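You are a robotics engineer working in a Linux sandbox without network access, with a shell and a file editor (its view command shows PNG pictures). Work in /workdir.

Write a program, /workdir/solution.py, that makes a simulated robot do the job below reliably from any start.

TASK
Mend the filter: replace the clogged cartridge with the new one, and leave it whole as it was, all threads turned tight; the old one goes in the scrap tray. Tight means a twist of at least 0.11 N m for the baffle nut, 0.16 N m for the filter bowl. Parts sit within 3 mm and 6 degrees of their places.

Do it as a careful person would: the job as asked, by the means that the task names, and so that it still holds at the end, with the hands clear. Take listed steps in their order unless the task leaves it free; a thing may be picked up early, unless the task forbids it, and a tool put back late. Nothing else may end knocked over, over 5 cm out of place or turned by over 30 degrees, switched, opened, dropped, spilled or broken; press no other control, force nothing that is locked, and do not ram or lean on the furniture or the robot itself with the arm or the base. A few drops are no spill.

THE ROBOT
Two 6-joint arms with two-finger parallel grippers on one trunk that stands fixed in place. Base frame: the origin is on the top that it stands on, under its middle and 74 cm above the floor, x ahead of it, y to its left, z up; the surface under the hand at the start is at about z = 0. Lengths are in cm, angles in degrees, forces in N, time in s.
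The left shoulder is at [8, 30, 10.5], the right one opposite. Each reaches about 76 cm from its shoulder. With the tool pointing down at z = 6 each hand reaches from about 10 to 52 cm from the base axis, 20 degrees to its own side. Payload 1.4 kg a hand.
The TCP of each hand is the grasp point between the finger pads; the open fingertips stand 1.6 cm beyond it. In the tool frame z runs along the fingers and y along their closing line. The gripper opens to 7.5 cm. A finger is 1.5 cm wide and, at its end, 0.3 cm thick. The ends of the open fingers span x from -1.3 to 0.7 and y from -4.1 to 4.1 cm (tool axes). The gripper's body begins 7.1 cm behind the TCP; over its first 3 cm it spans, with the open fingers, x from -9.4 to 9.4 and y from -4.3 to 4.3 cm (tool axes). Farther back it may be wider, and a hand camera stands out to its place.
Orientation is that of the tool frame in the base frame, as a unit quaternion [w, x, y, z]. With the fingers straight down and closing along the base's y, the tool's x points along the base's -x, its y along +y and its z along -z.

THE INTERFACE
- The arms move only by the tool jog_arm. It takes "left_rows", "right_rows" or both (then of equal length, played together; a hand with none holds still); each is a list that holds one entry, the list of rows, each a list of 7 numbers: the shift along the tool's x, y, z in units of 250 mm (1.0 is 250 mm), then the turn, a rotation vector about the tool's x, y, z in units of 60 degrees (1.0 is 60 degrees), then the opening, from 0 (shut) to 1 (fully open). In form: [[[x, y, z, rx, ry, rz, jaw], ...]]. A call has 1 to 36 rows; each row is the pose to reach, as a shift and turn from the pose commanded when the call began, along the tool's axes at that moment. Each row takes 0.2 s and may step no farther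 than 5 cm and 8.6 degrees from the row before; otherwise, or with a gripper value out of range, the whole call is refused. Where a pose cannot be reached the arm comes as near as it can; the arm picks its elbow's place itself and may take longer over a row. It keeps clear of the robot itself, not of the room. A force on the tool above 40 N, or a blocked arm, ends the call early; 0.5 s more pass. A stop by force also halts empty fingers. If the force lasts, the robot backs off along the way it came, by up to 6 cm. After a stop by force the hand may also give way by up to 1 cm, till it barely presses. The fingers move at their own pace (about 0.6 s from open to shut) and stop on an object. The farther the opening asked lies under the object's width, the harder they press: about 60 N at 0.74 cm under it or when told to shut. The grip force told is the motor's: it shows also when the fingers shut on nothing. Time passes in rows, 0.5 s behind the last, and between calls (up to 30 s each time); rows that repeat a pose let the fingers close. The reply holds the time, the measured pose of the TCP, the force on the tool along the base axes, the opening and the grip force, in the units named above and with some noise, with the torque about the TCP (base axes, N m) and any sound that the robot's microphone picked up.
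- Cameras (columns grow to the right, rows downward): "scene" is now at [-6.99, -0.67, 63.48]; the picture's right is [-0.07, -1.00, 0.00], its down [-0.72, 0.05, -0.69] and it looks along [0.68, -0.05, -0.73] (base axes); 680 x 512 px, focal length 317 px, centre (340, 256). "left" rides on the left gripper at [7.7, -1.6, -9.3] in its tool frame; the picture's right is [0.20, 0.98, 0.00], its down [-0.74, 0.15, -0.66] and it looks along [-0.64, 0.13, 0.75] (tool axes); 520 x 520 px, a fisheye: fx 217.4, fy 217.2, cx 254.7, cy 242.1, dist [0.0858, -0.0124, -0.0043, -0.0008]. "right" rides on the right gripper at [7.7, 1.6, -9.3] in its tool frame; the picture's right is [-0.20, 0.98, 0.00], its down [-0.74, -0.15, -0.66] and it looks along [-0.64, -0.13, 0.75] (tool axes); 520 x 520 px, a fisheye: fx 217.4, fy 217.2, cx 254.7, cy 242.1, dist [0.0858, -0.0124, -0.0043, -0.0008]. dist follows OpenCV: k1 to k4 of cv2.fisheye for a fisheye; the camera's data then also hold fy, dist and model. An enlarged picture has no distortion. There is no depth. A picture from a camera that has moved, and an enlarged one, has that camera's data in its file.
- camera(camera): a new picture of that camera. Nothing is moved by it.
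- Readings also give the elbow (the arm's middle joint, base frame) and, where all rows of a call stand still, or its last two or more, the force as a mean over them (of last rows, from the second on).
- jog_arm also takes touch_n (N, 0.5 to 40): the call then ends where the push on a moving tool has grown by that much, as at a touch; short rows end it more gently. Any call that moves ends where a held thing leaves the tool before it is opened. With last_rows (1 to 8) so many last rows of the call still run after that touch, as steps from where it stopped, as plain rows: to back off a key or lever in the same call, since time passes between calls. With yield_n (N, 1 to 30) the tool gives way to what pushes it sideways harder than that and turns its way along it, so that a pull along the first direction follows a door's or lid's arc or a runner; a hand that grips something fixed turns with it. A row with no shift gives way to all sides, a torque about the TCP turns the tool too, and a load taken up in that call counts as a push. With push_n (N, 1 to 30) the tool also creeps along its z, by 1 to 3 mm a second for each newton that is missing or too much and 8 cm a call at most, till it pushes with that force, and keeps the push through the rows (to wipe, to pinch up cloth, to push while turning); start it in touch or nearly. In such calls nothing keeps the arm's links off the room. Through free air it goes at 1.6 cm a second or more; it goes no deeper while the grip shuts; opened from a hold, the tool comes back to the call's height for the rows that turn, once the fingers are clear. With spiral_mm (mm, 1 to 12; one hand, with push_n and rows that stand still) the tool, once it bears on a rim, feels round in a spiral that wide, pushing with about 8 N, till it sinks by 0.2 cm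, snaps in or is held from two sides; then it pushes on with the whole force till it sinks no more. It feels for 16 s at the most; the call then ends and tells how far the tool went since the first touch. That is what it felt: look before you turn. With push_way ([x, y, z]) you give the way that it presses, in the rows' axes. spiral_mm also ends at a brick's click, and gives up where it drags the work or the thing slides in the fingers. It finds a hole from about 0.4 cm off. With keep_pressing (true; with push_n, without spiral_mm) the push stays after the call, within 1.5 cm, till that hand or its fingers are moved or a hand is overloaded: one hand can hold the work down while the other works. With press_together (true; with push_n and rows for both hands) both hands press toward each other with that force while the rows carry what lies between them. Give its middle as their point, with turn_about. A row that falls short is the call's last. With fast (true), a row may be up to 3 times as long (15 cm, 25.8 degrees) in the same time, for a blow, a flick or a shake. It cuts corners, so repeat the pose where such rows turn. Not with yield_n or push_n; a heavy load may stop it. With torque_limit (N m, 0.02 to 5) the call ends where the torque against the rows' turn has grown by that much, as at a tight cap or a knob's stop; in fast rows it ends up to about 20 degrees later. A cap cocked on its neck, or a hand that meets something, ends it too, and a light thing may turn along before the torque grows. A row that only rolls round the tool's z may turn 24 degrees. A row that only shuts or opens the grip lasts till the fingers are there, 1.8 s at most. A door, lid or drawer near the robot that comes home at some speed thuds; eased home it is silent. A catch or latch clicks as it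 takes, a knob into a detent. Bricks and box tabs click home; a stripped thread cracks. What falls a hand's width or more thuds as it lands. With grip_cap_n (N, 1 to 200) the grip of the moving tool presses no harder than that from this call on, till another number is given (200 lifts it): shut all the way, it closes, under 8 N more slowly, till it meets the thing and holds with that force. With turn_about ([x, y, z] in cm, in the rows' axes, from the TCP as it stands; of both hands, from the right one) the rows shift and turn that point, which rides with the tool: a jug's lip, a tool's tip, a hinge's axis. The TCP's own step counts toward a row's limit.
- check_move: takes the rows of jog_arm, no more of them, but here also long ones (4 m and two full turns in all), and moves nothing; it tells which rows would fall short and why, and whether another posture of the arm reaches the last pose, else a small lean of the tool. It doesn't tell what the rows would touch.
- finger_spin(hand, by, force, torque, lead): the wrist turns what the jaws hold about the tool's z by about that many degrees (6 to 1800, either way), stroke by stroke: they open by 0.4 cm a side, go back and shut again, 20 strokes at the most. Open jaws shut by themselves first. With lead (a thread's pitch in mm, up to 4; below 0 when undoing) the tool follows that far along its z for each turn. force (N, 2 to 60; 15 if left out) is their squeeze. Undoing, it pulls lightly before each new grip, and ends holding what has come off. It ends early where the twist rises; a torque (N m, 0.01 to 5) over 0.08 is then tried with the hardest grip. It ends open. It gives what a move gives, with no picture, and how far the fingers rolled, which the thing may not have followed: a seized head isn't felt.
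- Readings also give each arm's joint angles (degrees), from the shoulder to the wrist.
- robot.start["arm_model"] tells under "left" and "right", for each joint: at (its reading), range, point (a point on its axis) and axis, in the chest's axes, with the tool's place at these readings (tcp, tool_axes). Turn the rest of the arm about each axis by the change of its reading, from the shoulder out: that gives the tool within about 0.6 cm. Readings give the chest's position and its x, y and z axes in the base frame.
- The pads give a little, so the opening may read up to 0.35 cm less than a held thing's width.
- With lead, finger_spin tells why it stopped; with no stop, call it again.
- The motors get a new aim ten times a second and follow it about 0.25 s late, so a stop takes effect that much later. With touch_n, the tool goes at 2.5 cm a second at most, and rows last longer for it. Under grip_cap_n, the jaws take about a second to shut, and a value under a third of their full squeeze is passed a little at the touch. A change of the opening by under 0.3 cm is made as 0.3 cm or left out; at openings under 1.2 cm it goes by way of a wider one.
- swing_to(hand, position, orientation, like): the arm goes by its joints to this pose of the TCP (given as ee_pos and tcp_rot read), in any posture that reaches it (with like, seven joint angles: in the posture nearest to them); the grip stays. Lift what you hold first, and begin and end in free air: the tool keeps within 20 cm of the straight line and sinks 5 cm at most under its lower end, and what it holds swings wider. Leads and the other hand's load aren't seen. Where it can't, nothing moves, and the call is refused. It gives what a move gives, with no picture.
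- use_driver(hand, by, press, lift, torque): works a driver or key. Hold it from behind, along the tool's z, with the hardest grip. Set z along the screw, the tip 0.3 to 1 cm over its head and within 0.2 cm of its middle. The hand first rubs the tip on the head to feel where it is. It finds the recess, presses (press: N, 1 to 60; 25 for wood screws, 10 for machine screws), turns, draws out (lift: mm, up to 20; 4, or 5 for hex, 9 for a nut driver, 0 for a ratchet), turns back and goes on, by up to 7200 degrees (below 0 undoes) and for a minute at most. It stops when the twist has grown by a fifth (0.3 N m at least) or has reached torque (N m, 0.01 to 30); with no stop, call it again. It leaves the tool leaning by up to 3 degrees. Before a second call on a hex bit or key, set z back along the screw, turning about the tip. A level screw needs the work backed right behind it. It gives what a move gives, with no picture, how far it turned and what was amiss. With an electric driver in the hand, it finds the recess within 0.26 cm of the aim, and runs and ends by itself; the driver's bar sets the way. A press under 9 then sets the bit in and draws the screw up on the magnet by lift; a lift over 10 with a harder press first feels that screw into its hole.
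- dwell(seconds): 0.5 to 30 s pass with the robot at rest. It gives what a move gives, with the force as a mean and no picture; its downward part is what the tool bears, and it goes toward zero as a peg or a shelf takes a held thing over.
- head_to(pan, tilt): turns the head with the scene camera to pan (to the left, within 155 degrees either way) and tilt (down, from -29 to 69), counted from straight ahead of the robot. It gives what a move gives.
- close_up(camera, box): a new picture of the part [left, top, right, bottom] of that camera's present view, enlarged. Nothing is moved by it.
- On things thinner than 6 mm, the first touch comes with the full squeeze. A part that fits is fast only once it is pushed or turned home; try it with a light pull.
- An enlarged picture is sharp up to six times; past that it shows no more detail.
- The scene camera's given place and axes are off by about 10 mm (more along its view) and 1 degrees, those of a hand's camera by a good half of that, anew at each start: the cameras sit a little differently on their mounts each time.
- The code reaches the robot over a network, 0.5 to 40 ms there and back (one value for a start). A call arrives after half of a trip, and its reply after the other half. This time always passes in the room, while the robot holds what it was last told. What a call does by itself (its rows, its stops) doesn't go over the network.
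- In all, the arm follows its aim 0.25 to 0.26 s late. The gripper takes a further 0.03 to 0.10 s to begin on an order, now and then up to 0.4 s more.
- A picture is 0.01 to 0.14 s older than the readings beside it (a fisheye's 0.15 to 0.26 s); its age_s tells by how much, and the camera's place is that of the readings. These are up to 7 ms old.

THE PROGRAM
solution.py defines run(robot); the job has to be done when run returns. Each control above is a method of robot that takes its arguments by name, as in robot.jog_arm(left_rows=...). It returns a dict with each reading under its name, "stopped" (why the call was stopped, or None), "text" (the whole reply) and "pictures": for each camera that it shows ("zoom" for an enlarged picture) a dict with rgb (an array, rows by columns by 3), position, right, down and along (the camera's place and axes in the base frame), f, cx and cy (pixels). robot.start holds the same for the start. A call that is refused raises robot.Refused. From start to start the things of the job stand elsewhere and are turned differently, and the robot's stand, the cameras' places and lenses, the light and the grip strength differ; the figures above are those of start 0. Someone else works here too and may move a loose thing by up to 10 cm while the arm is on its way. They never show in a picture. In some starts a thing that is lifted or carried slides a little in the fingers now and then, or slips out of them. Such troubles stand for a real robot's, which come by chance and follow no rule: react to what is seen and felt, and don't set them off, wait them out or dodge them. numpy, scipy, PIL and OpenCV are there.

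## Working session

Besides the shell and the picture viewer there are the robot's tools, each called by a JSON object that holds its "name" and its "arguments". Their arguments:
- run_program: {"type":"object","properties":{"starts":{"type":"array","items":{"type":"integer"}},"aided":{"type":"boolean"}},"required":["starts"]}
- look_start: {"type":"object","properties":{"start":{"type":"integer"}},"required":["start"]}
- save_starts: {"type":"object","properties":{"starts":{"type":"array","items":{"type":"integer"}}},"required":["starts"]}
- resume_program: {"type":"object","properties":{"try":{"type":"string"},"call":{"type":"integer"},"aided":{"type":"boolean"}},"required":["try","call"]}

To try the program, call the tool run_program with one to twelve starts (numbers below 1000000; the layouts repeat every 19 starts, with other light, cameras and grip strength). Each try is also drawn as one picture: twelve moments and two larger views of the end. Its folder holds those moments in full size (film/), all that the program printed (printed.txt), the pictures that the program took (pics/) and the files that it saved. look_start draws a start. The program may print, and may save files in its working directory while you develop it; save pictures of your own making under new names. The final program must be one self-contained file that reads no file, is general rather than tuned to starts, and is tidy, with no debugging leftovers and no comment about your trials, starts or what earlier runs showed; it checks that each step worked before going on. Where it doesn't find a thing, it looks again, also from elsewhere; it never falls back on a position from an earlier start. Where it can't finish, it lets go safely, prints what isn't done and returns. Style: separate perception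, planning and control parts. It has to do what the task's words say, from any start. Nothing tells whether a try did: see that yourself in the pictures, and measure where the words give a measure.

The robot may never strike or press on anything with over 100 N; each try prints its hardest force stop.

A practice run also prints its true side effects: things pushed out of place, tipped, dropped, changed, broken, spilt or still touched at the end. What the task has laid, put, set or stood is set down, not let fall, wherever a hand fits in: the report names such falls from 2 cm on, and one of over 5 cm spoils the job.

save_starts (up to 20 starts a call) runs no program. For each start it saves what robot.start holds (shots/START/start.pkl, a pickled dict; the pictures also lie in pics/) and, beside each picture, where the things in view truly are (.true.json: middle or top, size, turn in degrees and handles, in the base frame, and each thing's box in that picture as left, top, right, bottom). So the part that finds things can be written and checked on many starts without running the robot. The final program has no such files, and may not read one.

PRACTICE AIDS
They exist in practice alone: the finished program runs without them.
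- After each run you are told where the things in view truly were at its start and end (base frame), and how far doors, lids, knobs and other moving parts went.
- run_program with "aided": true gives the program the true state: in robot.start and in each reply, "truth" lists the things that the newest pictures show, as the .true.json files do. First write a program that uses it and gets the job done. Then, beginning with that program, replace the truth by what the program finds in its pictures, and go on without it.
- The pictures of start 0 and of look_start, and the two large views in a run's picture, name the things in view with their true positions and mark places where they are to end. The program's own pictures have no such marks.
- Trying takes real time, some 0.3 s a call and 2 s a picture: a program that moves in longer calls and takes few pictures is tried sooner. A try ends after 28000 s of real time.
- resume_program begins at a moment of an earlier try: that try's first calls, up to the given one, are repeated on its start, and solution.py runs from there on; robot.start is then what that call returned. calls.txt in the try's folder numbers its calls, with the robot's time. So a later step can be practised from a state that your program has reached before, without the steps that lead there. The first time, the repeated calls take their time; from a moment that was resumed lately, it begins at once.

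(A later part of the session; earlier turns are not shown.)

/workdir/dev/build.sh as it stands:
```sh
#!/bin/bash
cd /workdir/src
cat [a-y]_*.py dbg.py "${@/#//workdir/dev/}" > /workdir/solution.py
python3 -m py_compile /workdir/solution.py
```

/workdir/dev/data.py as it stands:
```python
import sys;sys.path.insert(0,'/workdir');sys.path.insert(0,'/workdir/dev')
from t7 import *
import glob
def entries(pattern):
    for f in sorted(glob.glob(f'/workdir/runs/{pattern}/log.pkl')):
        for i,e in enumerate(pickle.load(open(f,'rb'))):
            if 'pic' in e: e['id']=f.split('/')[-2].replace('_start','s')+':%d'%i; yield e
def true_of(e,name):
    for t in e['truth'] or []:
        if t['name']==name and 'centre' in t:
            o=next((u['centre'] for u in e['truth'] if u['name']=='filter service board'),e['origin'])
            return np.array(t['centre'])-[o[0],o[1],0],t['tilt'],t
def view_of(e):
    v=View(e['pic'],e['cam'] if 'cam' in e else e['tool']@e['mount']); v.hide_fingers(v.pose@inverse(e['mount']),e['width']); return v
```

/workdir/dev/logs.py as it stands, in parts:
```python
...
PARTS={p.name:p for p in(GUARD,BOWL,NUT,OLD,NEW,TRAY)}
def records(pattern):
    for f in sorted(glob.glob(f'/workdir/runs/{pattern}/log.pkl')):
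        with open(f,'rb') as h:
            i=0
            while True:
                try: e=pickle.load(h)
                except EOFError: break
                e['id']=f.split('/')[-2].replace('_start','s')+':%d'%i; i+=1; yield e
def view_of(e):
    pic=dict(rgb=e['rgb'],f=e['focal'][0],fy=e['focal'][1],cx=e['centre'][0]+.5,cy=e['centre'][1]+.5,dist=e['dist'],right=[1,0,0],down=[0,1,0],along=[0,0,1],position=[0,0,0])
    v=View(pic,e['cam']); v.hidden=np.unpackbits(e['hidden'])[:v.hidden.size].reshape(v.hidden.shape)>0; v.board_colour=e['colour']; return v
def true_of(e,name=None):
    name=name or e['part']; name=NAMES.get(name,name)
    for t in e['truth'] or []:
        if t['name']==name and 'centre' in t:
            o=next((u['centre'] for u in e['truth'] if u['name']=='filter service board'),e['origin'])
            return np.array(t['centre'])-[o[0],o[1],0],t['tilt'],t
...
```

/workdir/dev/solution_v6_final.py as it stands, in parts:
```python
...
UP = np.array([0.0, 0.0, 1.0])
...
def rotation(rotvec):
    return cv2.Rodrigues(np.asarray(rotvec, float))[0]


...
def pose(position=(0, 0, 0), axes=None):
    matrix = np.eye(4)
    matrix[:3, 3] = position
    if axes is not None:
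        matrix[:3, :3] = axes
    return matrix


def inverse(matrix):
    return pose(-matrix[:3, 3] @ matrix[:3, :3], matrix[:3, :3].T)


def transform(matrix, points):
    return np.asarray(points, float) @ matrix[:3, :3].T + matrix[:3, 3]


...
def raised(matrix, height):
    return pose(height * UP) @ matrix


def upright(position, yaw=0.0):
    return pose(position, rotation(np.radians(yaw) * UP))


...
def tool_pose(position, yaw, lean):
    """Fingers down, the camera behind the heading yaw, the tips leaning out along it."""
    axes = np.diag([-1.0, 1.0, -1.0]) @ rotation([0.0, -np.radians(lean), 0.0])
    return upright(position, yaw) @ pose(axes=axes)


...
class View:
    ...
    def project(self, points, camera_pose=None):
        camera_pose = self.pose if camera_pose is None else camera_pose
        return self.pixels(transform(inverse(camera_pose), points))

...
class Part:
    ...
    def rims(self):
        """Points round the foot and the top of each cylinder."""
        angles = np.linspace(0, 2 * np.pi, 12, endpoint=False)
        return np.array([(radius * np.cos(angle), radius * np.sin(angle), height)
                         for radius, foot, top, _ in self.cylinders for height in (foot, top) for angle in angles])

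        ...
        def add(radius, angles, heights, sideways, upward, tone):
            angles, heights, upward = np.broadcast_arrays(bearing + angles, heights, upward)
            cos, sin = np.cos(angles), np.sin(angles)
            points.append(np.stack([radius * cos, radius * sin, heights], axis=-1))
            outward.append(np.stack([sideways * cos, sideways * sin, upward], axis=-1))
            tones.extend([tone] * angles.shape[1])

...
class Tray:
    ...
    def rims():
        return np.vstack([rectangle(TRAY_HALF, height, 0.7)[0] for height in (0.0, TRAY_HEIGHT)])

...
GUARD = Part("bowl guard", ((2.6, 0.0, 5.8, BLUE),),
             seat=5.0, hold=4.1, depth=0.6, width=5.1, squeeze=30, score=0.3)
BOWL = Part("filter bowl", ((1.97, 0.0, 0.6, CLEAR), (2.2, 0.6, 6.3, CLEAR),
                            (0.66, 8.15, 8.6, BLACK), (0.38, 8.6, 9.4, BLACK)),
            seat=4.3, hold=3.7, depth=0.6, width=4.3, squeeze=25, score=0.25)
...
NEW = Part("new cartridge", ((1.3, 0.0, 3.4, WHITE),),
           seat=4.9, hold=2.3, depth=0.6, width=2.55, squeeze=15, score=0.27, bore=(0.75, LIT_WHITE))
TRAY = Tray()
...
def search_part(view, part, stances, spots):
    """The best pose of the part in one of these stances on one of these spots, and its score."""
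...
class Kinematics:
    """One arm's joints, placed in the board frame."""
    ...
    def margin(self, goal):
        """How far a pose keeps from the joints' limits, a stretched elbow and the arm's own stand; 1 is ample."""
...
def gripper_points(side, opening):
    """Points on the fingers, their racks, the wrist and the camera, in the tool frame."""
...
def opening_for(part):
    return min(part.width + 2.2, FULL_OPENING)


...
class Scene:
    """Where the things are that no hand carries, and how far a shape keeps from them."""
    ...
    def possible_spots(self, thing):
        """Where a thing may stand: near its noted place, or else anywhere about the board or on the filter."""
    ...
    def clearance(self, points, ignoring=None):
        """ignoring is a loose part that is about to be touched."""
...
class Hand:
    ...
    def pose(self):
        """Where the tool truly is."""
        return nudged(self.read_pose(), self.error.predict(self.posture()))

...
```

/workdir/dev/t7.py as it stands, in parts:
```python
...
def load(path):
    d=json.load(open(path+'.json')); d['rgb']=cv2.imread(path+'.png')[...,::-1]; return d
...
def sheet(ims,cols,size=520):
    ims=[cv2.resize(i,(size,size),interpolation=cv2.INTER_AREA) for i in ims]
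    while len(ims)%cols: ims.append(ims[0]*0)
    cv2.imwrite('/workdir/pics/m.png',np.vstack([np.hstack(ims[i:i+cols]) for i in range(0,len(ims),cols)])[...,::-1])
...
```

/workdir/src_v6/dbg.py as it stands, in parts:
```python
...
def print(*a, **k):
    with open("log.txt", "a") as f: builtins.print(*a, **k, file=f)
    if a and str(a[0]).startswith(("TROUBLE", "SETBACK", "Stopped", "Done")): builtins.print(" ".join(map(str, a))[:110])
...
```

View /workdir/runs/037_start114/film.png

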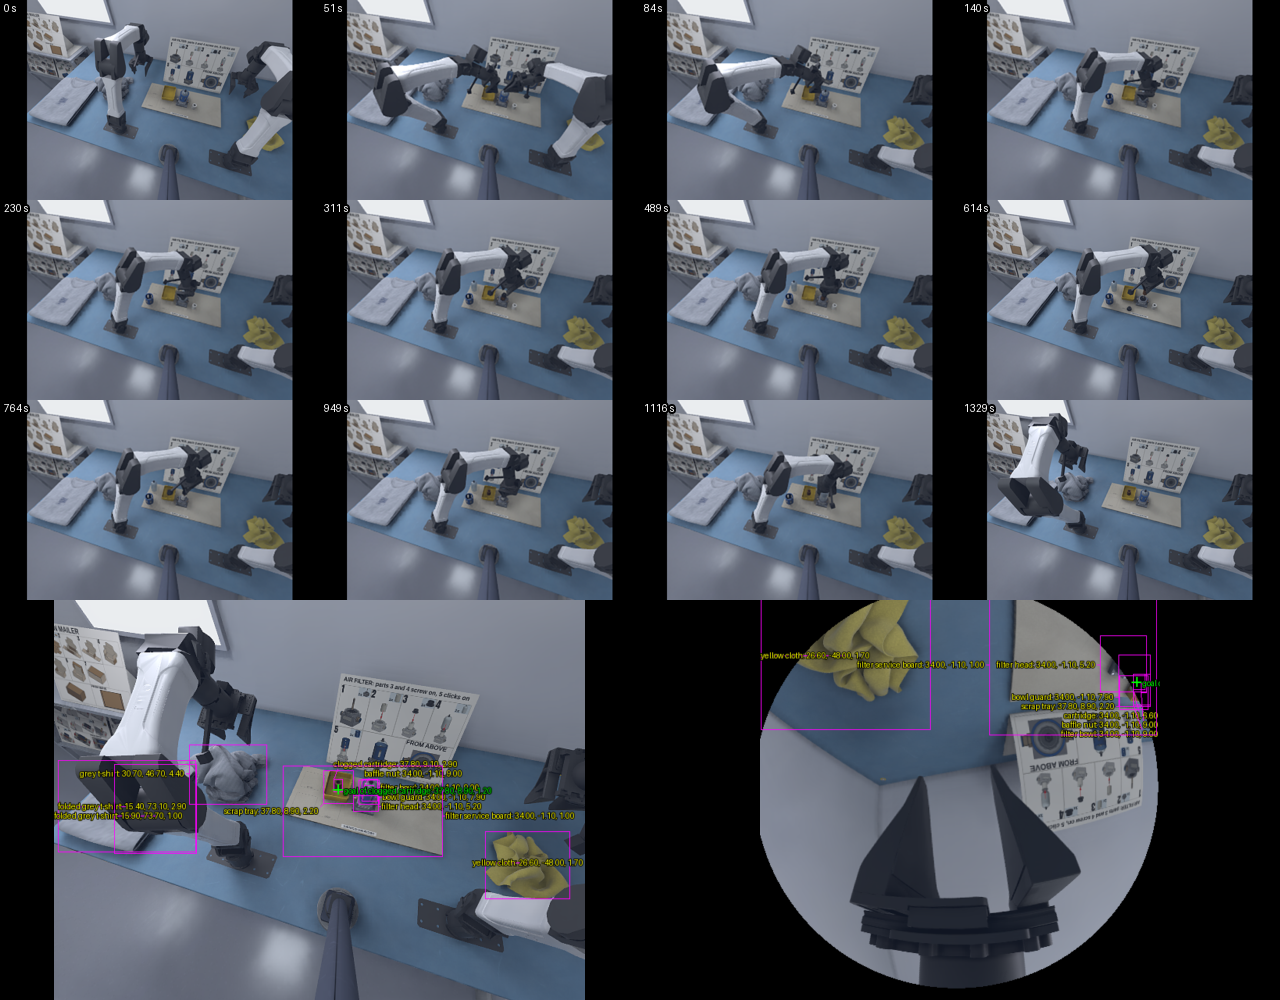

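```bash
cd /workdir; dev/build.sh; cd dev; python3 - <<'E'
from logs import *
ims=[];seen=set()
for e in records('033*'):
    if e['name']=='dropped':
        t=true_of(e)
        key=(e['id'].split(':')[0],e['part'])
        if t and t[1]>10:
            if key not in seen: print(e['id'],e['part'],e['dist'] is None,t[0],{k:v for k,v in t[2].items() if k not in('name','centre','box')})
            if e['dist'] is not None and key not in seen:
                v=view_of(e); p=v.project(t[0]); d=np.linalg.norm(t[0]-v.pose[:3,3]); h=int(217*6/d)
                img=cv2.getRectSubPix(np.clip(v.rgb*1.3,0,255).astype(np.uint8),(2*h,2*h),tuple(map(float,p)))
                img=cv2.resize(img,(300,300),interpolation=cv2.INTER_CUBIC); cv2.putText(img,e['id'][3:]+' %d'%t[2]['yaw'],(5,20),0,.6,(255,0,0),2); ims.append(img)
            seen.add(key)
sheet(ims,6,300)
E
python3 -c "
import pickle;s=pickle.load(open('/workdir/shots/0/start.pkl','rb'));print(s['arm_model']['left']['range'])"
```

```text
033s38:3 new cartridge False [-4.1 -5.6  2. ] {'size': [2.6, 2.6, 3.4], 'yaw': -134.0, 'tilt': 90, 'foot_top_z': [0.3, 3.7]}
033s38:16 bowl guard False [ -7.  -10.3   3.4] {'size': [5.2, 5.2, 5.8], 'yaw': 177.0, 'tilt': 90, 'foot_top_z': [0.2, 6.6]}
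033s39:23 bowl guard False [-10.4  32.1   2.6] {'size': [5.2, 5.2, 5.8], 'yaw': -132.0, 'tilt': 90, 'foot_top_z': [-0.4, 5.6]}
033s39:34 filter bowl False [ 7.7 14.1  3. ] {'size': [4.4, 4.4, 9.4], 'yaw': 130.0, 'tilt': 90, 'foot_top_z': [0.6, 5.4]}
033s40:27 filter bowl False [-20.7  26.6   2.2] {'size': [4.4, 4.4, 9.4], 'yaw': -19.0, 'tilt': 90, 'foot_top_z': [-0.7, 5.1]}
033s41:3 new cartridge False [ 4.2 10.8  2. ] {'size': [2.6, 2.6, 3.4], 'yaw': -44.0, 'tilt': 90, 'foot_top_z': [0.3, 3.7]}
033s41:27 filter bowl False [ 1.1 21.2  3. ] {'size': [4.4, 4.4, 9.4], 'yaw': -155.0, 'tilt': 90, 'foot_top_z': [0.8, 5.2]}
033s42:27 filter bowl False [ -3.2 -14.8   3.8] {'size': [4.4, 4.4, 9.4], 'yaw': -93.0, 'tilt': 121, 'foot_top_z': [-0.9, 8.6]}
033s42:42 baffle nut False [-26.8  14.2   1.4] {'size': [3.2, 3.2, 1.5], 'yaw': 130.0, 'tilt': 106, 'foot_top_z': [-0.7, 3.5]}
033s43:27 filter bowl False [2.2 8.  3. ] {'size': [4.4, 4.4, 9.4], 'yaw': 53.0, 'tilt': 90, 'foot_top_z': [0.6, 5.3]}
033s44:27 filter bowl False [5.5 5.2 3. ] {'size': [4.4, 4.4, 9.4], 'yaw': 64.0, 'tilt': 90, 'foot_top_z': [0.3, 5.7]}
033s45:16 bowl guard False [ 0.9 11.   3.4] {'size': [5.2, 5.2, 5.8], 'yaw': 123.0, 'tilt': 90, 'foot_top_z': [0.7, 6.1]}
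033s46:27 filter bowl False [-8.3 -8.7  3. ] {'size': [4.4, 4.4, 9.4], 'yaw': 135.0, 'tilt': 90, 'foot_top_z': [-0.1, 6.1]}
033s47:3 new cartridge False [-1.2 -9.5  2. ] {'size': [2.6, 2.6, 3.4], 'yaw': 167.0, 'tilt': 90, 'foot_top_z': [0.3, 3.7]}
033s47:42 baffle nut False [-0.5  5.7  1.6] {'size': [3.2, 3.2, 1.5], 'yaw': -114.0, 'tilt': 180, 'foot_top_z': [0.8, 2.3]}
033s48:27 filter bowl False [ 0.2 19.   3. ] {'size': [4.4, 4.4, 9.4], 'yaw': 103.0, 'tilt': 90, 'foot_top_z': [0.3, 5.7]}
[[-148.0, 173.0], [-88.0, 118.0], [0.0, 0.0], [2.0, 175.0], [-88.0, 88.0], [2.0, 178.0], [-118.0, 118.0]]
```

View /workdir/pics/m.png

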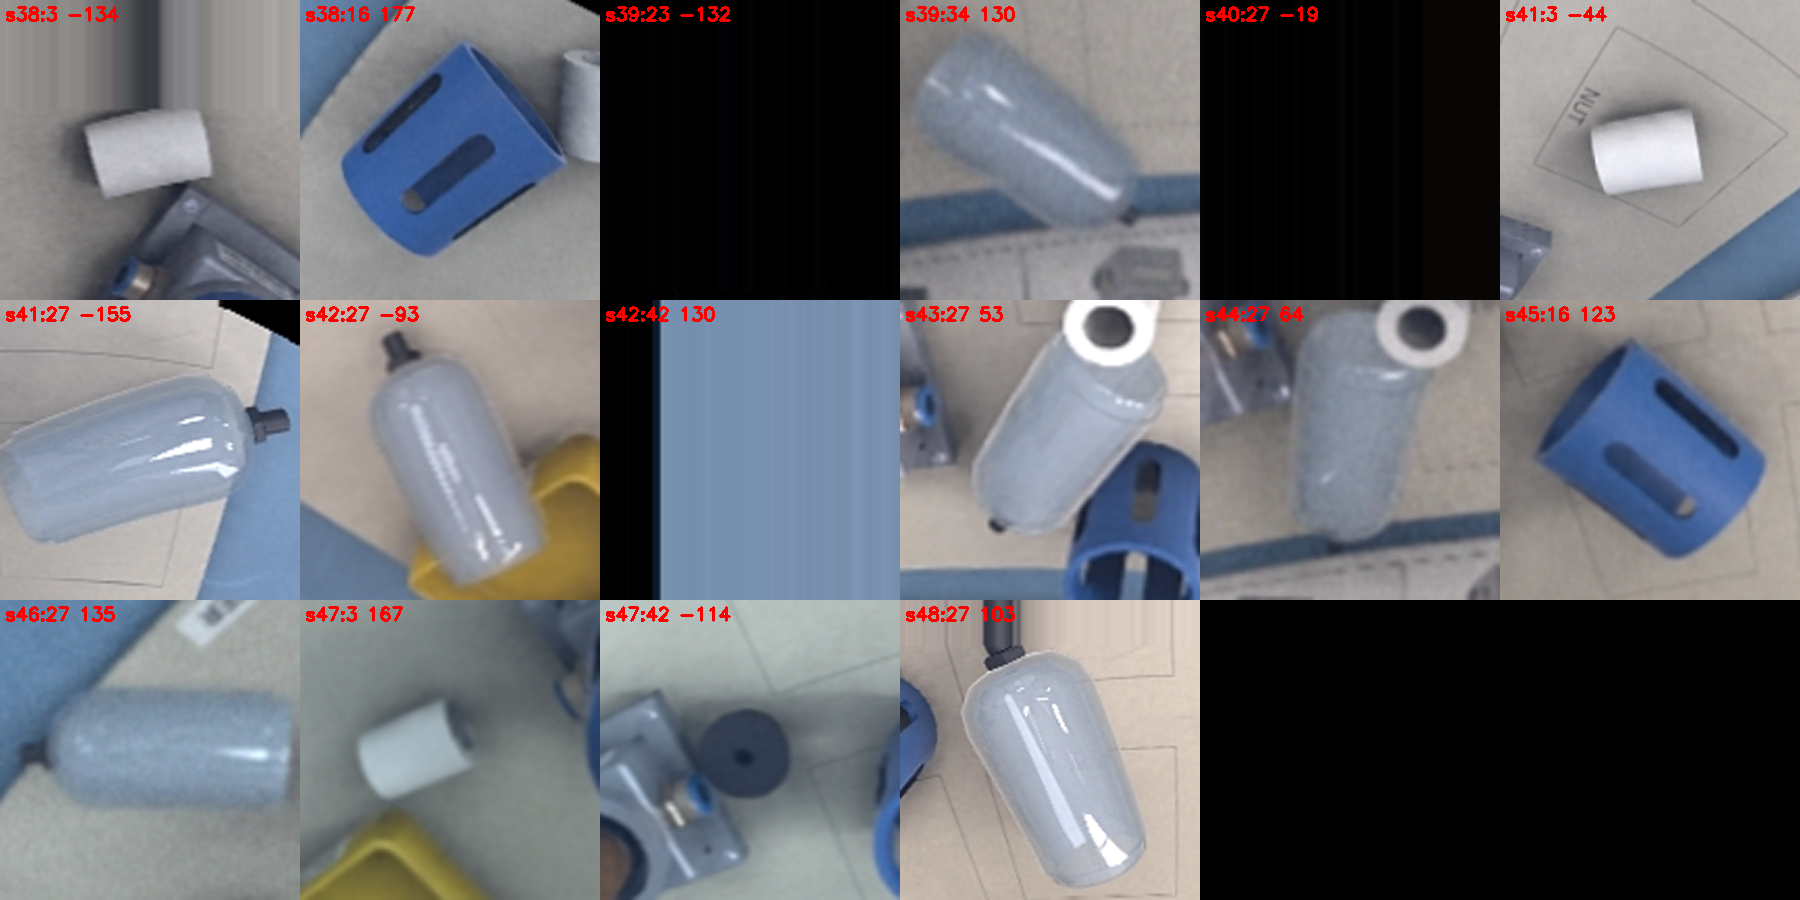

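```bash
cd /workdir/dev; cat t47.py | head -50; cat > t57.py <<'E'
from logs import *
st=pickle.load(open('/workdir/shots/0/start.pkl','rb'))
def arms_for(bx,by):
    chest=pose(st["chest position"],np.array(st["chest axes"]).T)
    return {s:Kinematics(st["arm_model"][s],inverse(pose((bx,by,0)))@chest) for s in('left','right')}
def lying(part,spot,yaw):
    return upright(np.add(spot,part.radius*UP),yaw)@pose(axes=rotation([0,np.pi/2,0]))@pose(-part.height/2*UP)
rng=np.random.default_rng(0)
opts=[(0,l) for l in(-38,-30,-20,-10,0)]+[(180,l) for l in(20,30,38,45,52)]
if __name__=='__main__':
  for part in (BOWL,GUARD,NEW):
    M=[];Y=[]
    while len(M)<150:
        arms=arms_for(rng.choice([29,34]),rng.choice([-1,4,9,14])); sc=Scene(); sc.places={TRAY:upright((4.5,-17.5,.8),90)}
        yaw=rng.uniform(0,360); P=lying(part,(rng.uniform(-9,9),rng.uniform(-15,22),.8),yaw)
        if sc.clearance(transform(P,part.rims())+.3*UP)<.2: continue
        row=[]
        for turn,lean in opts:
            best=-9
            for flip in ((0,) if part is BOWL else (0,1)):
                h=part.hold if not flip else part.height-part.hold
                tool=tool_pose(transform(P,h*UP),yaw+turn+180*flip,lean)@pose((0,0,-.6))
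                for s,a in arms.items():
                    pts=transform(tool,gripper_points(s,opening_for(part))); pts=pts+np.maximum(0,1.2-pts[:,2].min())*UP*(part is NEW)
                    room=min(sc.clearance(pts+r*UP,part) for r in (0,2,4,6))
                    best=max(best,min(room/2,a.margin(tool),a.margin(raised(tool,6))))
            row.append(best)
        M.append(row);Y.append(yaw)
    M=np.array(M); ok=M>0.15
    print(part.name,dict(zip(opts,ok.mean(0).round(2))))
    for sel in ([1,8],[1,2,8],[0,1,2,7,8,9],[1,2,3,6,7,8],list(range(10))): print('  ',[opts[i] for i in sel],ok[:,sel].any(1).mean().round(2))
    if part is BOWL: print(np.sort(np.array(Y)[~ok[:,[1,2,8]].any(1)]).round())
E
python3 t57.py
```

```text
from data import *
from builtins import print
np.set_printoptions(precision=1,suppress=True,linewidth=200)
rng=np.random.default_rng(int(sys.argv[1])); res=[]
for n in range(int(sys.argv[1]),19,2):
    s=pickle.load(open(f'/workdir/shots/{n}/start.pkl','rb'))
    v=View(s['pictures']['scene']); B=find_board(v); v.board_colour=v.measure_board_colour()
    sc=Scene()
    sc.places[NEW]=search_part(v,NEW,[np.eye(4)],plane_grid((0,0),11,25,.8,.5).reshape(-1,3))[0]
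    sc.places[TRAY]=search_part(v,TRAY,[pose(axes=rotation(UP*np.radians(y))) for y in range(0,180,15)],plane_grid((0,0),9,23,.8,1).reshape(-1,3))[0]
    arms={side:Kinematics(s['arm_model'][side],inverse(B)@pose(s['chest position'])) for side in('left','right')}
    pl=Planner(sc,arms); t=time.time(); out=[n,B[:2,3].round(),'new',sc.foot(NEW)[:2]]
    for part in(GUARD,BOWL,NUT):
        m,side,lean=pl.choose(part,[sc.foot(part)]); del sc.places[part]
        p=pl.parking_spot(side,part,nominal_hold(part,lean)); sc.places[part]=pose(p)
        out+=[part.name.split()[1],side[0],lean,p[:2],'%.1f'%pl.best_yaw(side,part,nominal_hold(part,lean),p)[0]]
    m,side,lean=pl.choose(OLD,[sc.foot(OLD),pl.tray_spot()]);out+=['old',side[0],lean,'%.2f'%m]; sc.places[OLD]=pose(pl.tray_spot())
    print(*out,'%.1fs'%(time.time()-t))
    for part in(NEW,NUT):
        for k in range(12):
            while True:
                a=rng.uniform(0,6.3); p=sc.foot(part)+rng.uniform(5,10)*np.array([np.cos(a),np.sin(a),0])
                with sc.supposing(part,None):
                    ok=min(th.distance(transform(inverse(pp),[p+UP*.5]))[0] for th,pp in sc.places.items())>part.radius+.7
                if ok and abs(p[0])<9.6 and abs(p[1])<23.6 and np.abs(p[:2]).max()>3.65+part.radius+.7 and not np.all(np.abs(transform(inverse(sc.places[TRAY]),p)[:2])<TRAY_HALF): break
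            with sc.supposing(part,pose(p)):
                feet=[p,UP*part.seat]; m0=m=pl.choose(part,feet)[0]; moved=[]
                for _ in range(3):
                    if m>=.25: break
                    o=pl.hindrance(part,feet)
                    if not o: break
                    mo,side,lean=pl.choose(o,[sc.foot(o)]); del sc.places[o]
                    q=pl.parking_spot(side,o,nominal_hold(o,lean)); sc.places[o]=pose(q); m=pl.choose(part,feet)[0]; moved.append((o.name,round(mo,2),q[:2]))
                res.append((m0,m))
                if m0<.25: print('   ',part.name,p[:2],'%.2f -> %.2f'%(m0,m),moved)
        sc.places[part]=pose(UP*part.seat)
r=np.array(res); print(len(r),(r<.25).sum(0),(r<0).sum(0),(r<-.3).sum(0))
filter bowl {(0, -38): np.float64(0.21), (0, -30): np.float64(0.25), (0, -20): np.float64(0.39), (0, -10): np.float64(0.42), (0, 0): np.float64(0.48), (180, 20): np.float64(0.53), (180, 30): np.float64(0.51), (180, 38): np.float64(0.45), (180, 45): np.float64(0.41), (180, 52): np.float64(0.39)}
   [(0, -30), (180, 45)] 0.45
   [(0, -30), (0, -20), (180, 45)] 0.58
   [(0, -38), (0, -30), (0, -20), (180, 38), (180, 45), (180, 52)] 0.6
   [(0, -30), (0, -20), (0, -10), (180, 30), (180, 38), (180, 45)] 0.68
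   [(0, -38), (0, -30), (0, -20), (0, -10), (0, 0), (180, 20), (180, 30), (180, 38), (180, 45), (180, 52)] 0.74
[  0.   0.   4.   5.   6.  12.  21.  27.  28.  31.  31.  34.  56.  56.  62.  66.  68.  70.  71.  85.  89. 105. 107. 114. 116. 116. 128. 143. 150. 153. 155. 167. 182. 200. 204. 205. 208. 217. 225.
 235. 251. 257. 260. 261. 264. 268. 270. 271. 278. 289. 291. 306. 311. 313. 315. 318. 320. 324. 329. 336. 345. 350. 357.]
bowl guard {(0, -38): np.float64(0.35), (0, -30): np.float64(0.41), (0, -20): np.float64(0.51), (0, -10): np.float64(0.65), (0, 0): np.float64(0.74), (180, 20): np.float64(0.85), (180, 30): np.float64(0.8), (180, 38): np.float64(0.78), (180, 45): np.float64(0.73), (180, 52): np.float64(0.68)}
   [(0, -30), (180, 45)] 0.77
   [(0, -30), (0, -20), (180, 45)] 0.82
   [(0, -38), (0, -30), (0, -20), (180, 38), (180, 45), (180, 52)] 0.86
   [(0, -30), (0, -20), (0, -10), (180, 30), (180, 38), (180, 45)] 0.89
   [(0, -38), (0, -30), (0, -20), (0, -10), (0, 0), (180, 20), (180, 30), (180, 38), (180, 45), (180, 52)] 0.92
new cartridge {(0, -38): np.float64(0.35), (0, -30): np.float64(0.38), (0, -20): np.float64(0.51), (0, -10): np.float64(0.59), (0, 0): np.float64(0.63), (180, 20): np.float64(0.77), (180, 30): np.float64(0.75), (180, 38): np.float64(0.69), (180, 45): np.float64(0.66), (180, 52): np.float64(0.71)}
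   [(0, -30), (180, 45)] 0.71
   [(0, -30), (0, -20), (180, 45)] 0.76
   [(0, -38), (0, -30), (0, -20), (180, 38), (180, 45), (180, 52)] 0.82
   [(0, -30), (0, -20), (0, -10), (180, 30), (180, 38), (180, 45)] 0.85
   [(0, -38), (0, -30), (0, -20), (0, -10), (0, 0), (180, 20), (180, 30), (180, 38), (180, 45), (180, 52)] 0.91
```

```bash
cd /workdir; grep -B8 -A22 "SETBACK the bowl guard slipped" runs/032_start23/log.txt | cut -c1-200; for r in 035_start59 035_start62; do echo $r; grep -B4 -A8 "SETBACK.*slipped" runs/$r/log.txt | cut -c1-200; done; grep -B6 -A3 "SETBACK.*slid" runs/036_start69/log.txt | cut -c1-200
```

```text
   l t81 1 [-0.19 0.20 9.57 y-46 l28 s-0] lag [0.01 -0.01 -0.06|0.1 0.2 -0.0] F 2 -3 0.7 Tz 0.03 w 7.46 0 
   l t82 1 [-0.27 0.23 9.59 y-45 l28 s-0] lag [-0.07 0.01 -0.04|-0.0 0.2 0.1] F 0 -1 0.3 Tz 0.0 w 4.99 26 
  fix l [0.02 0.28 0.05|-0.1 0.3 -0.1] sd 0.23
   l t84 5 [-0.28 0.35 10.54 y-46 l28 s-0] lag [0.02 0.01 -0.07|0.0 0.1 0.0] F -0 0 -1.8 Tz 0.02 w 4.99 27 
  fix l [0.01 0.11 0.02|0.1 0.2 0.0] sd 0.23
  RISE 0.00 [0.  0.  5.2]
   l t88 11 [-0.31 0.43 19.43 y-45 l28 s-0] lag [-0.02 0.05 0.15|-0.1 -0.2 0.2] F -2 3 -2.2 Tz 0.01 w 4.92 30 
   l t93 15 [5.66 11.29 8.23 y-29 l28 s-0] lag [-0.58 -1.16 1.84|-0.3 0.1 -1.9] F 0 -0 -2.7 Tz 0.05 w 0.0 13 stopped in row 14 (left hand): the held thing left the tool
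SETBACK the bowl guard slipped out of the fingers t93
  TRUE bowl guard [13.4 -0.6  3.7] -86.0 78
  TRUE filter bowl [ 8.9 -0.3  3.4] -93.0 103
  TRUE baffle nut [ 8.9 -0.3  3.4] -93.0 103
  TRUE cartridge [-4.2 15.2  2.5] -107.0 0
  TRUE clogged cartridge [ 6.5 -0.2  3.9] -93.0 103
  TRUE filter head [ 5.1 -0.2  4.2] -93.0 103
  TRUE scrap tray [  4.5 -17.5   2.2] -90.0 0
SETBACK lost bowl guard t93
  TRUE bowl guard [13.4 -0.6  3.7] -86.0 78
  TRUE filter bowl [ 8.9 -0.3  3.4] -93.0 103
  TRUE baffle nut [ 8.9 -0.3  3.4] -93.0 103
  TRUE cartridge [-4.2 15.2  2.5] -107.0 0
  TRUE clogged cartridge [ 6.5 -0.2  3.9] -93.0 103
  TRUE filter head [ 5.1 -0.2  4.2] -93.0 103
  TRUE scrap tray [  4.5 -17.5   2.2] -90.0 0
   l t95 1 [5.66 11.29 8.20 y-29 l28 s-0] lag [0.00 0.00 -0.03|0.0 0.0 0.0] F 0 0 0.4 Tz 0.03 w 7.34 0 
   l t96 5 [5.60 11.22 13.99 y-29 l28 s-0] lag [-0.07 -0.07 -0.00|-0.1 -0.2 0.1] F -1 1 -1.7 Tz 0.0 w 7.34 0 
  fix l [0.18 -0.14 -0.04|-0.1 0.2 0.0] sd 0.42
  SEARCH bowl guard [13.6   0.42  0.  ] score 0.18 ERR [ 0.2   1.02 -0.8 ] y-86.0 t78
   l t103 24 [-6.71 38.89 23.03 y-0 l28 s0] lag [0.14 0.15 0.04|0.2 -0.2 -0.2] F -1 -1 -2.0 Tz -0.01 w 7.34 0 
  SEARCH bowl guard [13.6  -0.59  0.  ] score 0.27 ERR [ 0.2   0.01 -0.8 ] y-86.0 t78
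   l t108 21 [-0.02 12.91 19.13 y-31 l28 s-0] lag [-0.01 -0.10 0.11|0.0 0.6 0.1] F -2 1 -1.3 Tz 0.02 w 7.34 0 
035_start59
   l t1121 1 [-2.43 12.21 5.42 y-8 l20 s0] lag [0.01 -0.01 -0.04|0.2 -0.1 0.1] F -0 0 0.8 Tz -0.04 w 7.32 0  
   l t1123 1 [-2.37 12.27 5.36 y-8 l20 s0] lag [0.07 0.05 -0.10|0.1 -0.1 -0.1] F -0 -0 0.1 Tz 0.01 w 5.12 28  
   l t1124 2 [-2.43 12.22 6.27 y-8 l20 s0] lag [-0.06 -0.05 -0.08|0.0 0.1 0.0] F 0 0 -1.7 Tz 0.0 w 5.12 27  IN ERR [ 0.01 -0.1  -0.09] y-69.0 t1
   l t1126 16 [-1.89 9.83 13.49 y-13 l20 s0] lag [-1.97 9.96 -8.75|0.3 0.3 17.4] F -2 -0 -1.5 Tz 0.02 w 2.12 0 stopped in row 4 (left hand): the held thing left the tool IN ERR [ 0.34 -2.4   8.14] y-7
SETBACK the bowl guard slipped out of the fingers t1126
  TRUE bowl guard [-2.1 12.2  3.7] -75.0 0
  TRUE filter bowl [0. 0. 9.] 69.0 0
  TRUE baffle nut [0. 0. 9.] 62.0 0
  TRUE cartridge [0.1 0.  6.6] -125.0 0
  TRUE clogged cartridge [  4.3 -17.5   2.9] -61.0 0
  TRUE filter head [0.  0.  5.2] -91.0 0
  TRUE scrap tray [  4.5 -17.5   2.2] -90.0 0
SETBACK lost bowl guard t1126
035_start62
   l t948 1 [-0.72 20.86 5.07 y11 l20 s0] lag [-0.02 0.01 0.01|0.2 -0.1 -0.0] F 0 0 -1.0 Tz 0.05 w 6.5 0  
   l t950 1 [-0.72 20.86 5.09 y11 l20 s0] lag [-0.02 0.02 0.03|0.5 -0.1 -0.1] F 0 0 -0.3 Tz -0.01 w 4.24 23  
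   l t951 2 [-0.75 20.83 6.16 y11 l20 s0] lag [-0.03 -0.03 0.06|0.0 -0.0 0.0] F -1 0 -1.6 Tz -0.06 w 4.24 22  IN ERR [0.07 0.08 0.06] y119.0 t0
   l t954 20 [-0.45 15.37 12.70 y0 l20 s0] lag [-0.52 14.92 -6.31|0.5 0.1 28.1] F 0 0 -0.1 Tz 0.0 w 1.51 0 stopped in row 7 (left hand): the held thing left the tool IN ERR [ 0.17 -2.62  7.61] y107.0 
SETBACK the filter bowl slipped out of the fingers t954
  TRUE bowl guard [ 6.5 12.1  3.7] -70.0 0
  TRUE filter bowl [-0.4 18.   5.5] 107.0 0
  TRUE baffle nut [0. 0. 9.] 73.0 0
  TRUE cartridge [ 0.  -0.1  6.6] 36.0 0
  TRUE clogged cartridge [  4.2 -17.6   2.9] -69.0 0
  TRUE filter head [0.  0.  5.2] -91.0 0
  TRUE scrap tray [  4.5 -17.5   2.2] -90.0 0
SETBACK lost filter bowl t954
   l t987 20 [-0.31 0.09 18.96 y-28 l20 s0] lag [-0.16 0.02 0.04|-0.1 -0.2 -0.1] F -0 0 0.4 Tz 0.0 w 4.2 23  IN ERR [-0.06  0.02  3.43] y80.0 t0
  fix l [-0.03 -0.08 -0.01|0.0 -0.1 0.0] sd 0.16
  HOLD filter bowl -3.42 score 0.50 expected ERR [-0.06 -0.03  3.43] y80.0 t0
   l t988 1 [-0.14 0.14 18.44 y-28 l20 s0] lag [-0.00 0.07 -0.01|0.0 -0.1 0.0] F -1 -0 -0.5 Tz 0.02 w 4.2 23  IN ERR [ 0.    0.07 -0.01] y80.0 t0
  fix l [-0.09 -0.16 0.01|-0.0 -0.1 -0.1] sd 0.15
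  HOLD filter bowl -0.01 score 0.45 expected ERR [-0.05 -0.04 -0.  ] y80.0 t0
SETBACK the filter bowl has slid to the fingertips t988
  TRUE bowl guard [-2.3 12.1  3.7] -68.0 0
  TRUE filter bowl [ 0.   0.  15.5] 80.0 0
  TRUE baffle nut [0. 0. 9.] 71.0 0
```

```bash
cd /workdir/dev; cat > t58.py <<'E'
from logs import *
def lying(part,yaw): return upright(part.radius*UP,yaw)@pose((-part.height/2,0,0),rotation([0,np.pi/2,0]))
out=[]
k=0; last=None
for e in records('033*'):
    if e['name']!='dropped': continue
    key=(e['id'].split(':')[0],e['part'])
    if key!=last: k+=1; last=key; T=None
    if k%2!=int(sys.argv[1]): continue
    part=PARTS[e['part']]; t=true_of(e) or T; T=t
    v=view_of(e); sc=Scene(); sc.places={}
    spots=sc.possible_spots(part); t0=time.time()
    U,su=search_part(v,part,[np.eye(4)],spots); t1=time.time()
    L,sl=search_part(v,part,[lying(part,y) for y in range(0,360,20)],spots[::(1 if part.radius<2 else 3)])
    c=lambda P:np.linalg.norm(transform(P,part.height/2*UP)-t[0]) if t else -1
    print(e['id'],part.name[-9:],'scene' if e['dist'] is None else 'hand ','tilt',t and t[1],'| up %.2f err %.1f | ly %.2f err %.1f hd %.0f | %.1fs %.1fs'%(su,c(U),sl,c(L),np.degrees(np.arctan2(L[1,2],L[0,2])),t1-t0,time.time()-t1),flush=True)
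E
(python3 t58.py 0 > /tmp/a.txt &  python3 t58.py 1 > /tmp/b.txt; wait); cat /tmp/a.txt /tmp/b.txt > /tmp/c.txt; grep -v "tilt [0-9] " /tmp/c.txt | sort -k2,2 -s | cut -c4-; echo; grep "tilt [0-9] " /tmp/c.txt | awk '{for(i=1;i<=NF;i++){if($i=="up")u=$(i+1); if($i=="ly")l=$(i+1)}; if(l>u-0.05 && l>0.22) print}' | cut -c4-; grep -c "tilt [0-9] " /tmp/c.txt
```

```text
s42:42 affle nut hand  tilt 106 | up 0.16 err 32.3 | ly 0.27 err 37.7 hd -138 | 0.6s 3.1s
s42:43 affle nut scene tilt 106 | up 0.31 err 32.2 | ly 0.34 err 36.4 hd 111 | 0.5s 2.3s
s42:44 affle nut hand  tilt 106 | up 0.24 err 32.5 | ly 0.27 err 31.5 hd 159 | 0.6s 2.7s
s42:45 affle nut hand  tilt 106 | up 0.22 err 35.7 | ly 0.29 err 31.8 hd 8 | 0.6s 3.0s
s42:46 affle nut hand  tilt 106 | up 0.32 err 39.2 | ly 0.31 err 31.7 hd 6 | 0.6s 3.3s
s47:42 affle nut hand  tilt 180 | up 0.43 err 0.4 | ly 0.36 err 0.9 hd 150 | 0.5s 2.5s
s47:43 affle nut scene tilt 180 | up 0.50 err 0.4 | ly 0.47 err 0.9 hd 168 | 0.5s 2.0s
s47:44 affle nut hand  tilt 180 | up 0.42 err 0.4 | ly 0.44 err 1.0 hd 152 | 0.5s 2.3s
s47:45 affle nut hand  tilt 180 | up 0.45 err 0.4 | ly 0.44 err 1.2 hd 142 | 0.5s 2.3s
s47:46 affle nut hand  tilt 180 | up 0.31 err 17.3 | ly 0.29 err 4.7 hd -9 | 0.5s 2.5s
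s38:3 cartridge hand  tilt 90 | up 0.20 err 11.3 | ly 0.18 err 10.0 hd -124 | 1.6s 5.6s
s38:4 cartridge scene tilt 90 | up 0.30 err 13.0 | ly 0.49 err 0.1 hd 134 | 0.7s 3.9s
s38:5 cartridge hand  tilt 90 | up 0.22 err 16.7 | ly 0.47 err 0.1 hd 137 | 1.0s 4.4s
s38:6 cartridge hand  tilt 90 | up 0.34 err 11.8 | ly 0.49 err 0.1 hd 136 | 0.7s 4.4s
s38:7 cartridge hand  tilt 90 | up 0.20 err 6.5 | ly 0.25 err 0.2 hd -44 | 0.7s 4.3s
s41:3 cartridge hand  tilt 90 | up 0.20 err 25.4 | ly 0.21 err 0.2 hd 44 | 0.8s 4.6s
s41:4 cartridge scene tilt 90 | up 0.34 err 14.9 | ly 0.51 err 0.1 hd -135 | 0.8s 4.2s
s41:5 cartridge hand  tilt 90 | up 0.20 err 16.2 | ly 0.37 err 0.1 hd -135 | 1.0s 4.8s
s41:6 cartridge hand  tilt 90 | up 0.16 err 9.9 | ly 0.50 err 0.2 hd -137 | 0.9s 5.4s
s41:7 cartridge hand  tilt 90 | up 0.20 err 8.0 | ly 0.26 err 9.4 hd -17 | 0.9s 5.6s
s47:3 cartridge hand  tilt 90 | up 0.13 err 11.2 | ly 0.30 err 1.0 hd 81 | 0.8s 4.6s
s47:4 cartridge scene tilt 90 | up 0.28 err 13.3 | ly 0.29 err 0.3 hd 74 | 0.6s 3.4s
s47:5 cartridge hand  tilt 90 | up 0.29 err 3.9 | ly 0.48 err 0.2 hd 78 | 0.8s 4.2s
s47:6 cartridge hand  tilt 90 | up 0.20 err 4.1 | ly 0.47 err 0.1 hd 76 | 0.7s 4.6s
s47:7 cartridge hand  tilt 90 | up 0.24 err 28.6 | ly 0.46 err 0.1 hd -102 | 0.8s 4.5s
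s39:34 lter bowl hand  tilt 90 | up 0.17 err 19.4 | ly 0.37 err 0.1 hd 40 | 0.8s 2.0s
s39:35 lter bowl scene tilt 90 | up 0.23 err 3.9 | ly 0.36 err 4.4 hd -135 | 0.8s 1.5s
s39:36 lter bowl hand  tilt 90 | up 0.17 err 13.6 | ly 0.31 err 0.2 hd 41 | 0.9s 1.9s
s39:37 lter bowl hand  tilt 90 | up 0.19 err 17.1 | ly 0.28 err 0.1 hd 40 | 0.9s 1.8s
s39:38 lter bowl hand  tilt 90 | up 0.26 err 18.4 | ly 0.30 err 11.3 hd 36 | 1.0s 2.0s
s40:27 lter bowl hand  tilt 90 | up 0.34 err 20.9 | ly 0.28 err 21.0 hd -26 | 0.8s 1.8s
s40:28 lter bowl scene tilt 90 | up 0.25 err 24.3 | ly 0.25 err 23.0 hd 5 | 0.8s 2.7s
s40:29 lter bowl hand  tilt 90 | up 0.35 err 21.8 | ly 0.34 err 20.7 hd -16 | 0.8s 2.0s
s40:30 lter bowl hand  tilt 90 | up 0.14 err 28.3 | ly 0.32 err 27.1 hd 175 | 0.9s 2.1s
s40:31 lter bowl hand  tilt 90 | up 0.20 err 19.3 | ly 0.31 err 33.9 hd 77 | 0.9s 2.5s
s41:27 lter bowl hand  tilt 90 | up 0.37 err 7.8 | ly 0.52 err 0.2 hd 117 | 0.9s 2.2s
s41:28 lter bowl scene tilt 90 | up 0.26 err 25.9 | ly 0.55 err 0.1 hd 118 | 1.2s 1.7s
s41:29 lter bowl hand  tilt 90 | up 0.31 err 10.9 | ly 0.54 err 0.2 hd 117 | 1.6s 2.5s
s41:30 lter bowl hand  tilt 90 | up 0.24 err 12.4 | ly 0.58 err 0.2 hd 117 | 1.4s 2.8s
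s41:31 lter bowl hand  tilt 90 | up 0.19 err 9.0 | ly 0.30 err 1.1 hd -83 | 1.4s 2.6s
s42:27 lter bowl hand  tilt 121 | up 0.22 err 26.1 | ly 0.32 err 26.3 hd -21 | 0.8s 1.8s
s42:28 lter bowl scene tilt 121 | up 0.35 err 1.7 | ly 0.26 err 12.1 hd -1 | 0.7s 1.5s
s42:29 lter bowl hand  tilt 121 | up 0.32 err 29.8 | ly 0.31 err 8.8 hd -37 | 0.9s 1.9s
s42:30 lter bowl hand  tilt 121 | up 0.18 err 20.9 | ly 0.45 err 1.3 hd 140 | 0.8s 1.8s
s42:31 lter bowl hand  tilt 121 | up 0.46 err 5.3 | ly 0.42 err 0.9 hd 176 | 1.0s 1.9s
s43:27 lter bowl hand  tilt 90 | up 0.23 err 3.9 | ly 0.22 err 1.8 hd -138 | 0.9s 2.6s
s43:28 lter bowl scene tilt 90 | up 0.32 err 4.2 | ly 0.43 err 1.7 hd 145 | 0.7s 1.7s
s43:29 lter bowl hand  tilt 90 | up 0.24 err 3.7 | ly 0.22 err 1.8 hd -136 | 1.0s 1.9s
s43:30 lter bowl hand  tilt 90 | up 0.21 err 15.7 | ly 0.38 err 0.9 hd 155 | 1.7s 2.9s
s43:31 lter bowl hand  tilt 90 | up 0.26 err 34.5 | ly 0.39 err 0.1 hd -41 | 0.8s 1.8s
s44:27 lter bowl hand  tilt 90 | up 0.38 err 13.0 | ly 0.33 err 1.5 hd 142 | 0.8s 2.3s
s44:28 lter bowl scene tilt 90 | up 0.27 err 14.7 | ly 0.36 err 0.4 hd -27 | 0.8s 2.0s
s44:29 lter bowl hand  tilt 90 | up 0.49 err 15.7 | ly 0.35 err 17.7 hd -43 | 1.3s 2.2s
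s44:30 lter bowl hand  tilt 90 | up 0.15 err 11.7 | ly 0.42 err 16.4 hd 137 | 1.0s 1.9s
s44:31 lter bowl hand  tilt 90 | up 0.24 err 29.8 | ly 0.29 err 6.3 hd 64 | 1.5s 2.1s
s46:27 lter bowl hand  tilt 90 | up 0.20 err 4.0 | ly 0.49 err 0.1 hd -135 | 0.9s 1.7s
s46:28 lter bowl scene tilt 90 | up 0.25 err 26.6 | ly 0.54 err 0.2 hd -134 | 0.7s 1.5s
s46:29 lter bowl hand  tilt 90 | up 0.21 err 14.4 | ly 0.53 err 0.3 hd -135 | 0.8s 1.6s
s46:30 lter bowl hand  tilt 90 | up 0.16 err 13.1 | ly 0.45 err 0.1 hd -133 | 0.8s 1.7s
s46:31 lter bowl hand  tilt 90 | up 0.30 err 30.7 | ly 0.48 err 0.1 hd -135 | 0.8s 1.7s
s48:27 lter bowl hand  tilt 90 | up 0.34 err 4.7 | ly 0.48 err 39.4 hd 65 | 0.8s 1.8s
s48:28 lter bowl scene tilt 90 | up 0.29 err 10.9 | ly 0.59 err 0.3 hd -164 | 1.1s 1.6s
s48:29 lter bowl hand  tilt 90 | up 0.30 err 6.8 | ly 0.49 err 0.2 hd -165 | 0.8s 1.7s
s48:30 lter bowl hand  tilt 90 | up 0.26 err 6.6 | ly 0.51 err 0.2 hd -165 | 0.8s 1.7s
s48:31 lter bowl hand  tilt 90 | up 0.25 err 8.5 | ly 0.37 err 0.4 hd -165 | 0.8s 1.7s
s38:16 owl guard hand  tilt 90 | up 0.26 err 0.8 | ly 0.64 err 0.1 hd 87 | 0.6s 1.2s
s38:17 owl guard scene tilt 90 | up 0.26 err 0.8 | ly 0.62 err 0.3 hd 83 | 0.5s 1.6s
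s38:18 owl guard hand  tilt 90 | up 0.38 err 0.7 | ly 0.72 err 0.1 hd 86 | 0.8s 1.2s
s38:19 owl guard hand  tilt 90 | up 0.33 err 1.0 | ly 0.72 err 0.1 hd 86 | 0.6s 2.0s
s38:20 owl guard hand  tilt 90 | up 0.20 err 1.4 | ly 0.69 err 0.0 hd -95 | 0.6s 1.4s
s39:23 owl guard hand  tilt 90 | up 0.19 err 60.4 | ly 0.28 err 59.4 hd -178 | 0.7s 1.5s
s39:24 owl guard scene tilt 90 | up 0.26 err 4.9 | ly 0.23 err 58.6 hd -94 | 0.5s 1.2s
s39:25 owl guard hand  tilt 90 | up 0.10 err 59.8 | ly 0.47 err 59.5 hd 178 | 1.2s 2.0s
s39:26 owl guard hand  tilt 90 | up 0.18 err 61.5 | ly 0.33 err 59.6 hd -2 | 0.6s 1.2s
s39:27 owl guard hand  tilt 90 | up 0.22 err 3.7 | ly 0.32 err 60.5 hd -179 | 0.6s 1.2s
s45:16 owl guard hand  tilt 90 | up 0.27 err 0.9 | ly 0.64 err 0.0 hd -146 | 0.6s 1.3s
s45:17 owl guard scene tilt 90 | up 0.55 err 0.5 | ly 0.71 err 0.0 hd -147 | 0.6s 1.2s
s45:18 owl guard hand  tilt 90 | up 0.23 err 0.9 | ly 0.65 err 0.0 hd -146 | 0.5s 1.6s
s45:19 owl guard hand  tilt 90 | up 0.25 err 1.1 | ly 0.68 err 0.0 hd -146 | 0.7s 1.2s
s45:20 owl guard hand  tilt 90 | up 0.28 err 1.3 | ly 0.40 err 0.0 hd -146 | 0.6s 1.2s

s38:46 affle nut hand  tilt 0 | up 0.21 err 31.5 | ly 0.26 err 22.5 hd -100 | 0.5s 2.6s
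s39:53 affle nut hand  tilt 0 | up 0.48 err 0.1 | ly 0.45 err 1.3 hd -88 | 0.5s 2.4s
s40:43 affle nut scene tilt 0 | up 0.55 err 0.1 | ly 0.60 err 1.4 hd -160 | 0.5s 2.8s
s40:45 affle nut hand  tilt 0 | up 0.59 err 0.1 | ly 0.54 err 1.5 hd -146 | 0.8s 2.7s
s41:46 affle nut hand  tilt 0 | up 0.41 err 0.1 | ly 0.43 err 1.2 hd -81 | 0.5s 2.5s
s42:20 owl guard hand  tilt 0 | up 0.23 err 0.2 | ly 0.30 err 40.0 hd -180 | 0.6s 1.2s
s43:20 owl guard hand  tilt 0 | up 0.16 err 38.7 | ly 0.31 err 38.7 hd -1 | 0.6s 1.2s
s43:43 affle nut scene tilt 0 | up 0.31 err 11.3 | ly 0.41 err 10.3 hd -65 | 0.4s 3.0s
s43:44 affle nut hand  tilt 0 | up 0.44 err 0.1 | ly 0.41 err 1.1 hd -117 | 0.5s 2.8s
s44:43 affle nut scene tilt 0 | up 0.37 err 8.9 | ly 0.34 err 0.9 hd -102 | 0.6s 3.8s
s44:44 affle nut hand  tilt 0 | up 0.52 err 0.2 | ly 0.48 err 1.2 hd -159 | 0.9s 3.8s
s44:45 affle nut hand  tilt 0 | up 0.38 err 0.1 | ly 0.35 err 1.4 hd -108 | 0.6s 2.8s
s44:46 affle nut hand  tilt 0 | up 0.29 err 8.9 | ly 0.30 err 8.3 hd 169 | 0.4s 2.4s
s45:44 affle nut hand  tilt 0 | up 0.56 err 0.1 | ly 0.53 err 1.4 hd 122 | 0.5s 2.3s
s45:46 affle nut hand  tilt 0 | up 0.31 err 18.8 | ly 0.37 err 1.3 hd -94 | 0.5s 2.3s
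s46:17 owl guard scene tilt 0 | up 0.66 err 0.1 | ly 0.63 err 0.5 hd -151 | 0.5s 1.0s
s46:20 owl guard hand  tilt 0 | up 0.42 err 0.2 | ly 0.51 err 1.6 hd 69 | 0.5s 1.1s
s46:43 affle nut scene tilt 0 | up 0.59 err 0.1 | ly 0.54 err 1.1 hd 169 | 0.6s 2.4s
s47:20 owl guard hand  tilt 0 | up 0.33 err 0.3 | ly 0.36 err 40.5 hd -90 | 0.7s 1.3s
s48:44 affle nut hand  tilt 0 | up 0.60 err 0.1 | ly 0.55 err 1.2 hd -85 | 0.5s 2.4s
s49:46 affle nut hand  tilt 0 | up 0.37 err 0.1 | ly 0.42 err 1.2 hd -85 | 0.5s 2.9s
s38:30 lter bowl hand  tilt 0 | up 0.49 err 0.1 | ly 0.48 err 4.5 hd -22 | 0.9s 1.7s
s39:7 cartridge hand  tilt 0 | up 0.20 err 7.0 | ly 0.23 err 13.3 hd 169 | 0.8s 4.5s
s40:7 cartridge hand  tilt 0 | up 0.21 err 5.5 | ly 0.24 err 14.2 hd -17 | 0.8s 4.0s
s44:7 cartridge hand  tilt 0 | up 0.20 err 8.5 | ly 0.29 err 7.0 hd -144 | 0.9s 5.0s
s45:7 cartridge hand  tilt 0 | up 0.23 err 14.0 | ly 0.33 err 15.4 hd -162 | 1.1s 4.1s
s45:31 lter bowl hand  tilt 0 | up 0.25 err 10.9 | ly 0.31 err 11.4 hd -41 | 0.8s 1.7s
s49:7 cartridge hand  tilt 0 | up 0.23 err 14.3 | ly 0.31 err 11.1 hd -153 | 0.8s 4.3s
160
```

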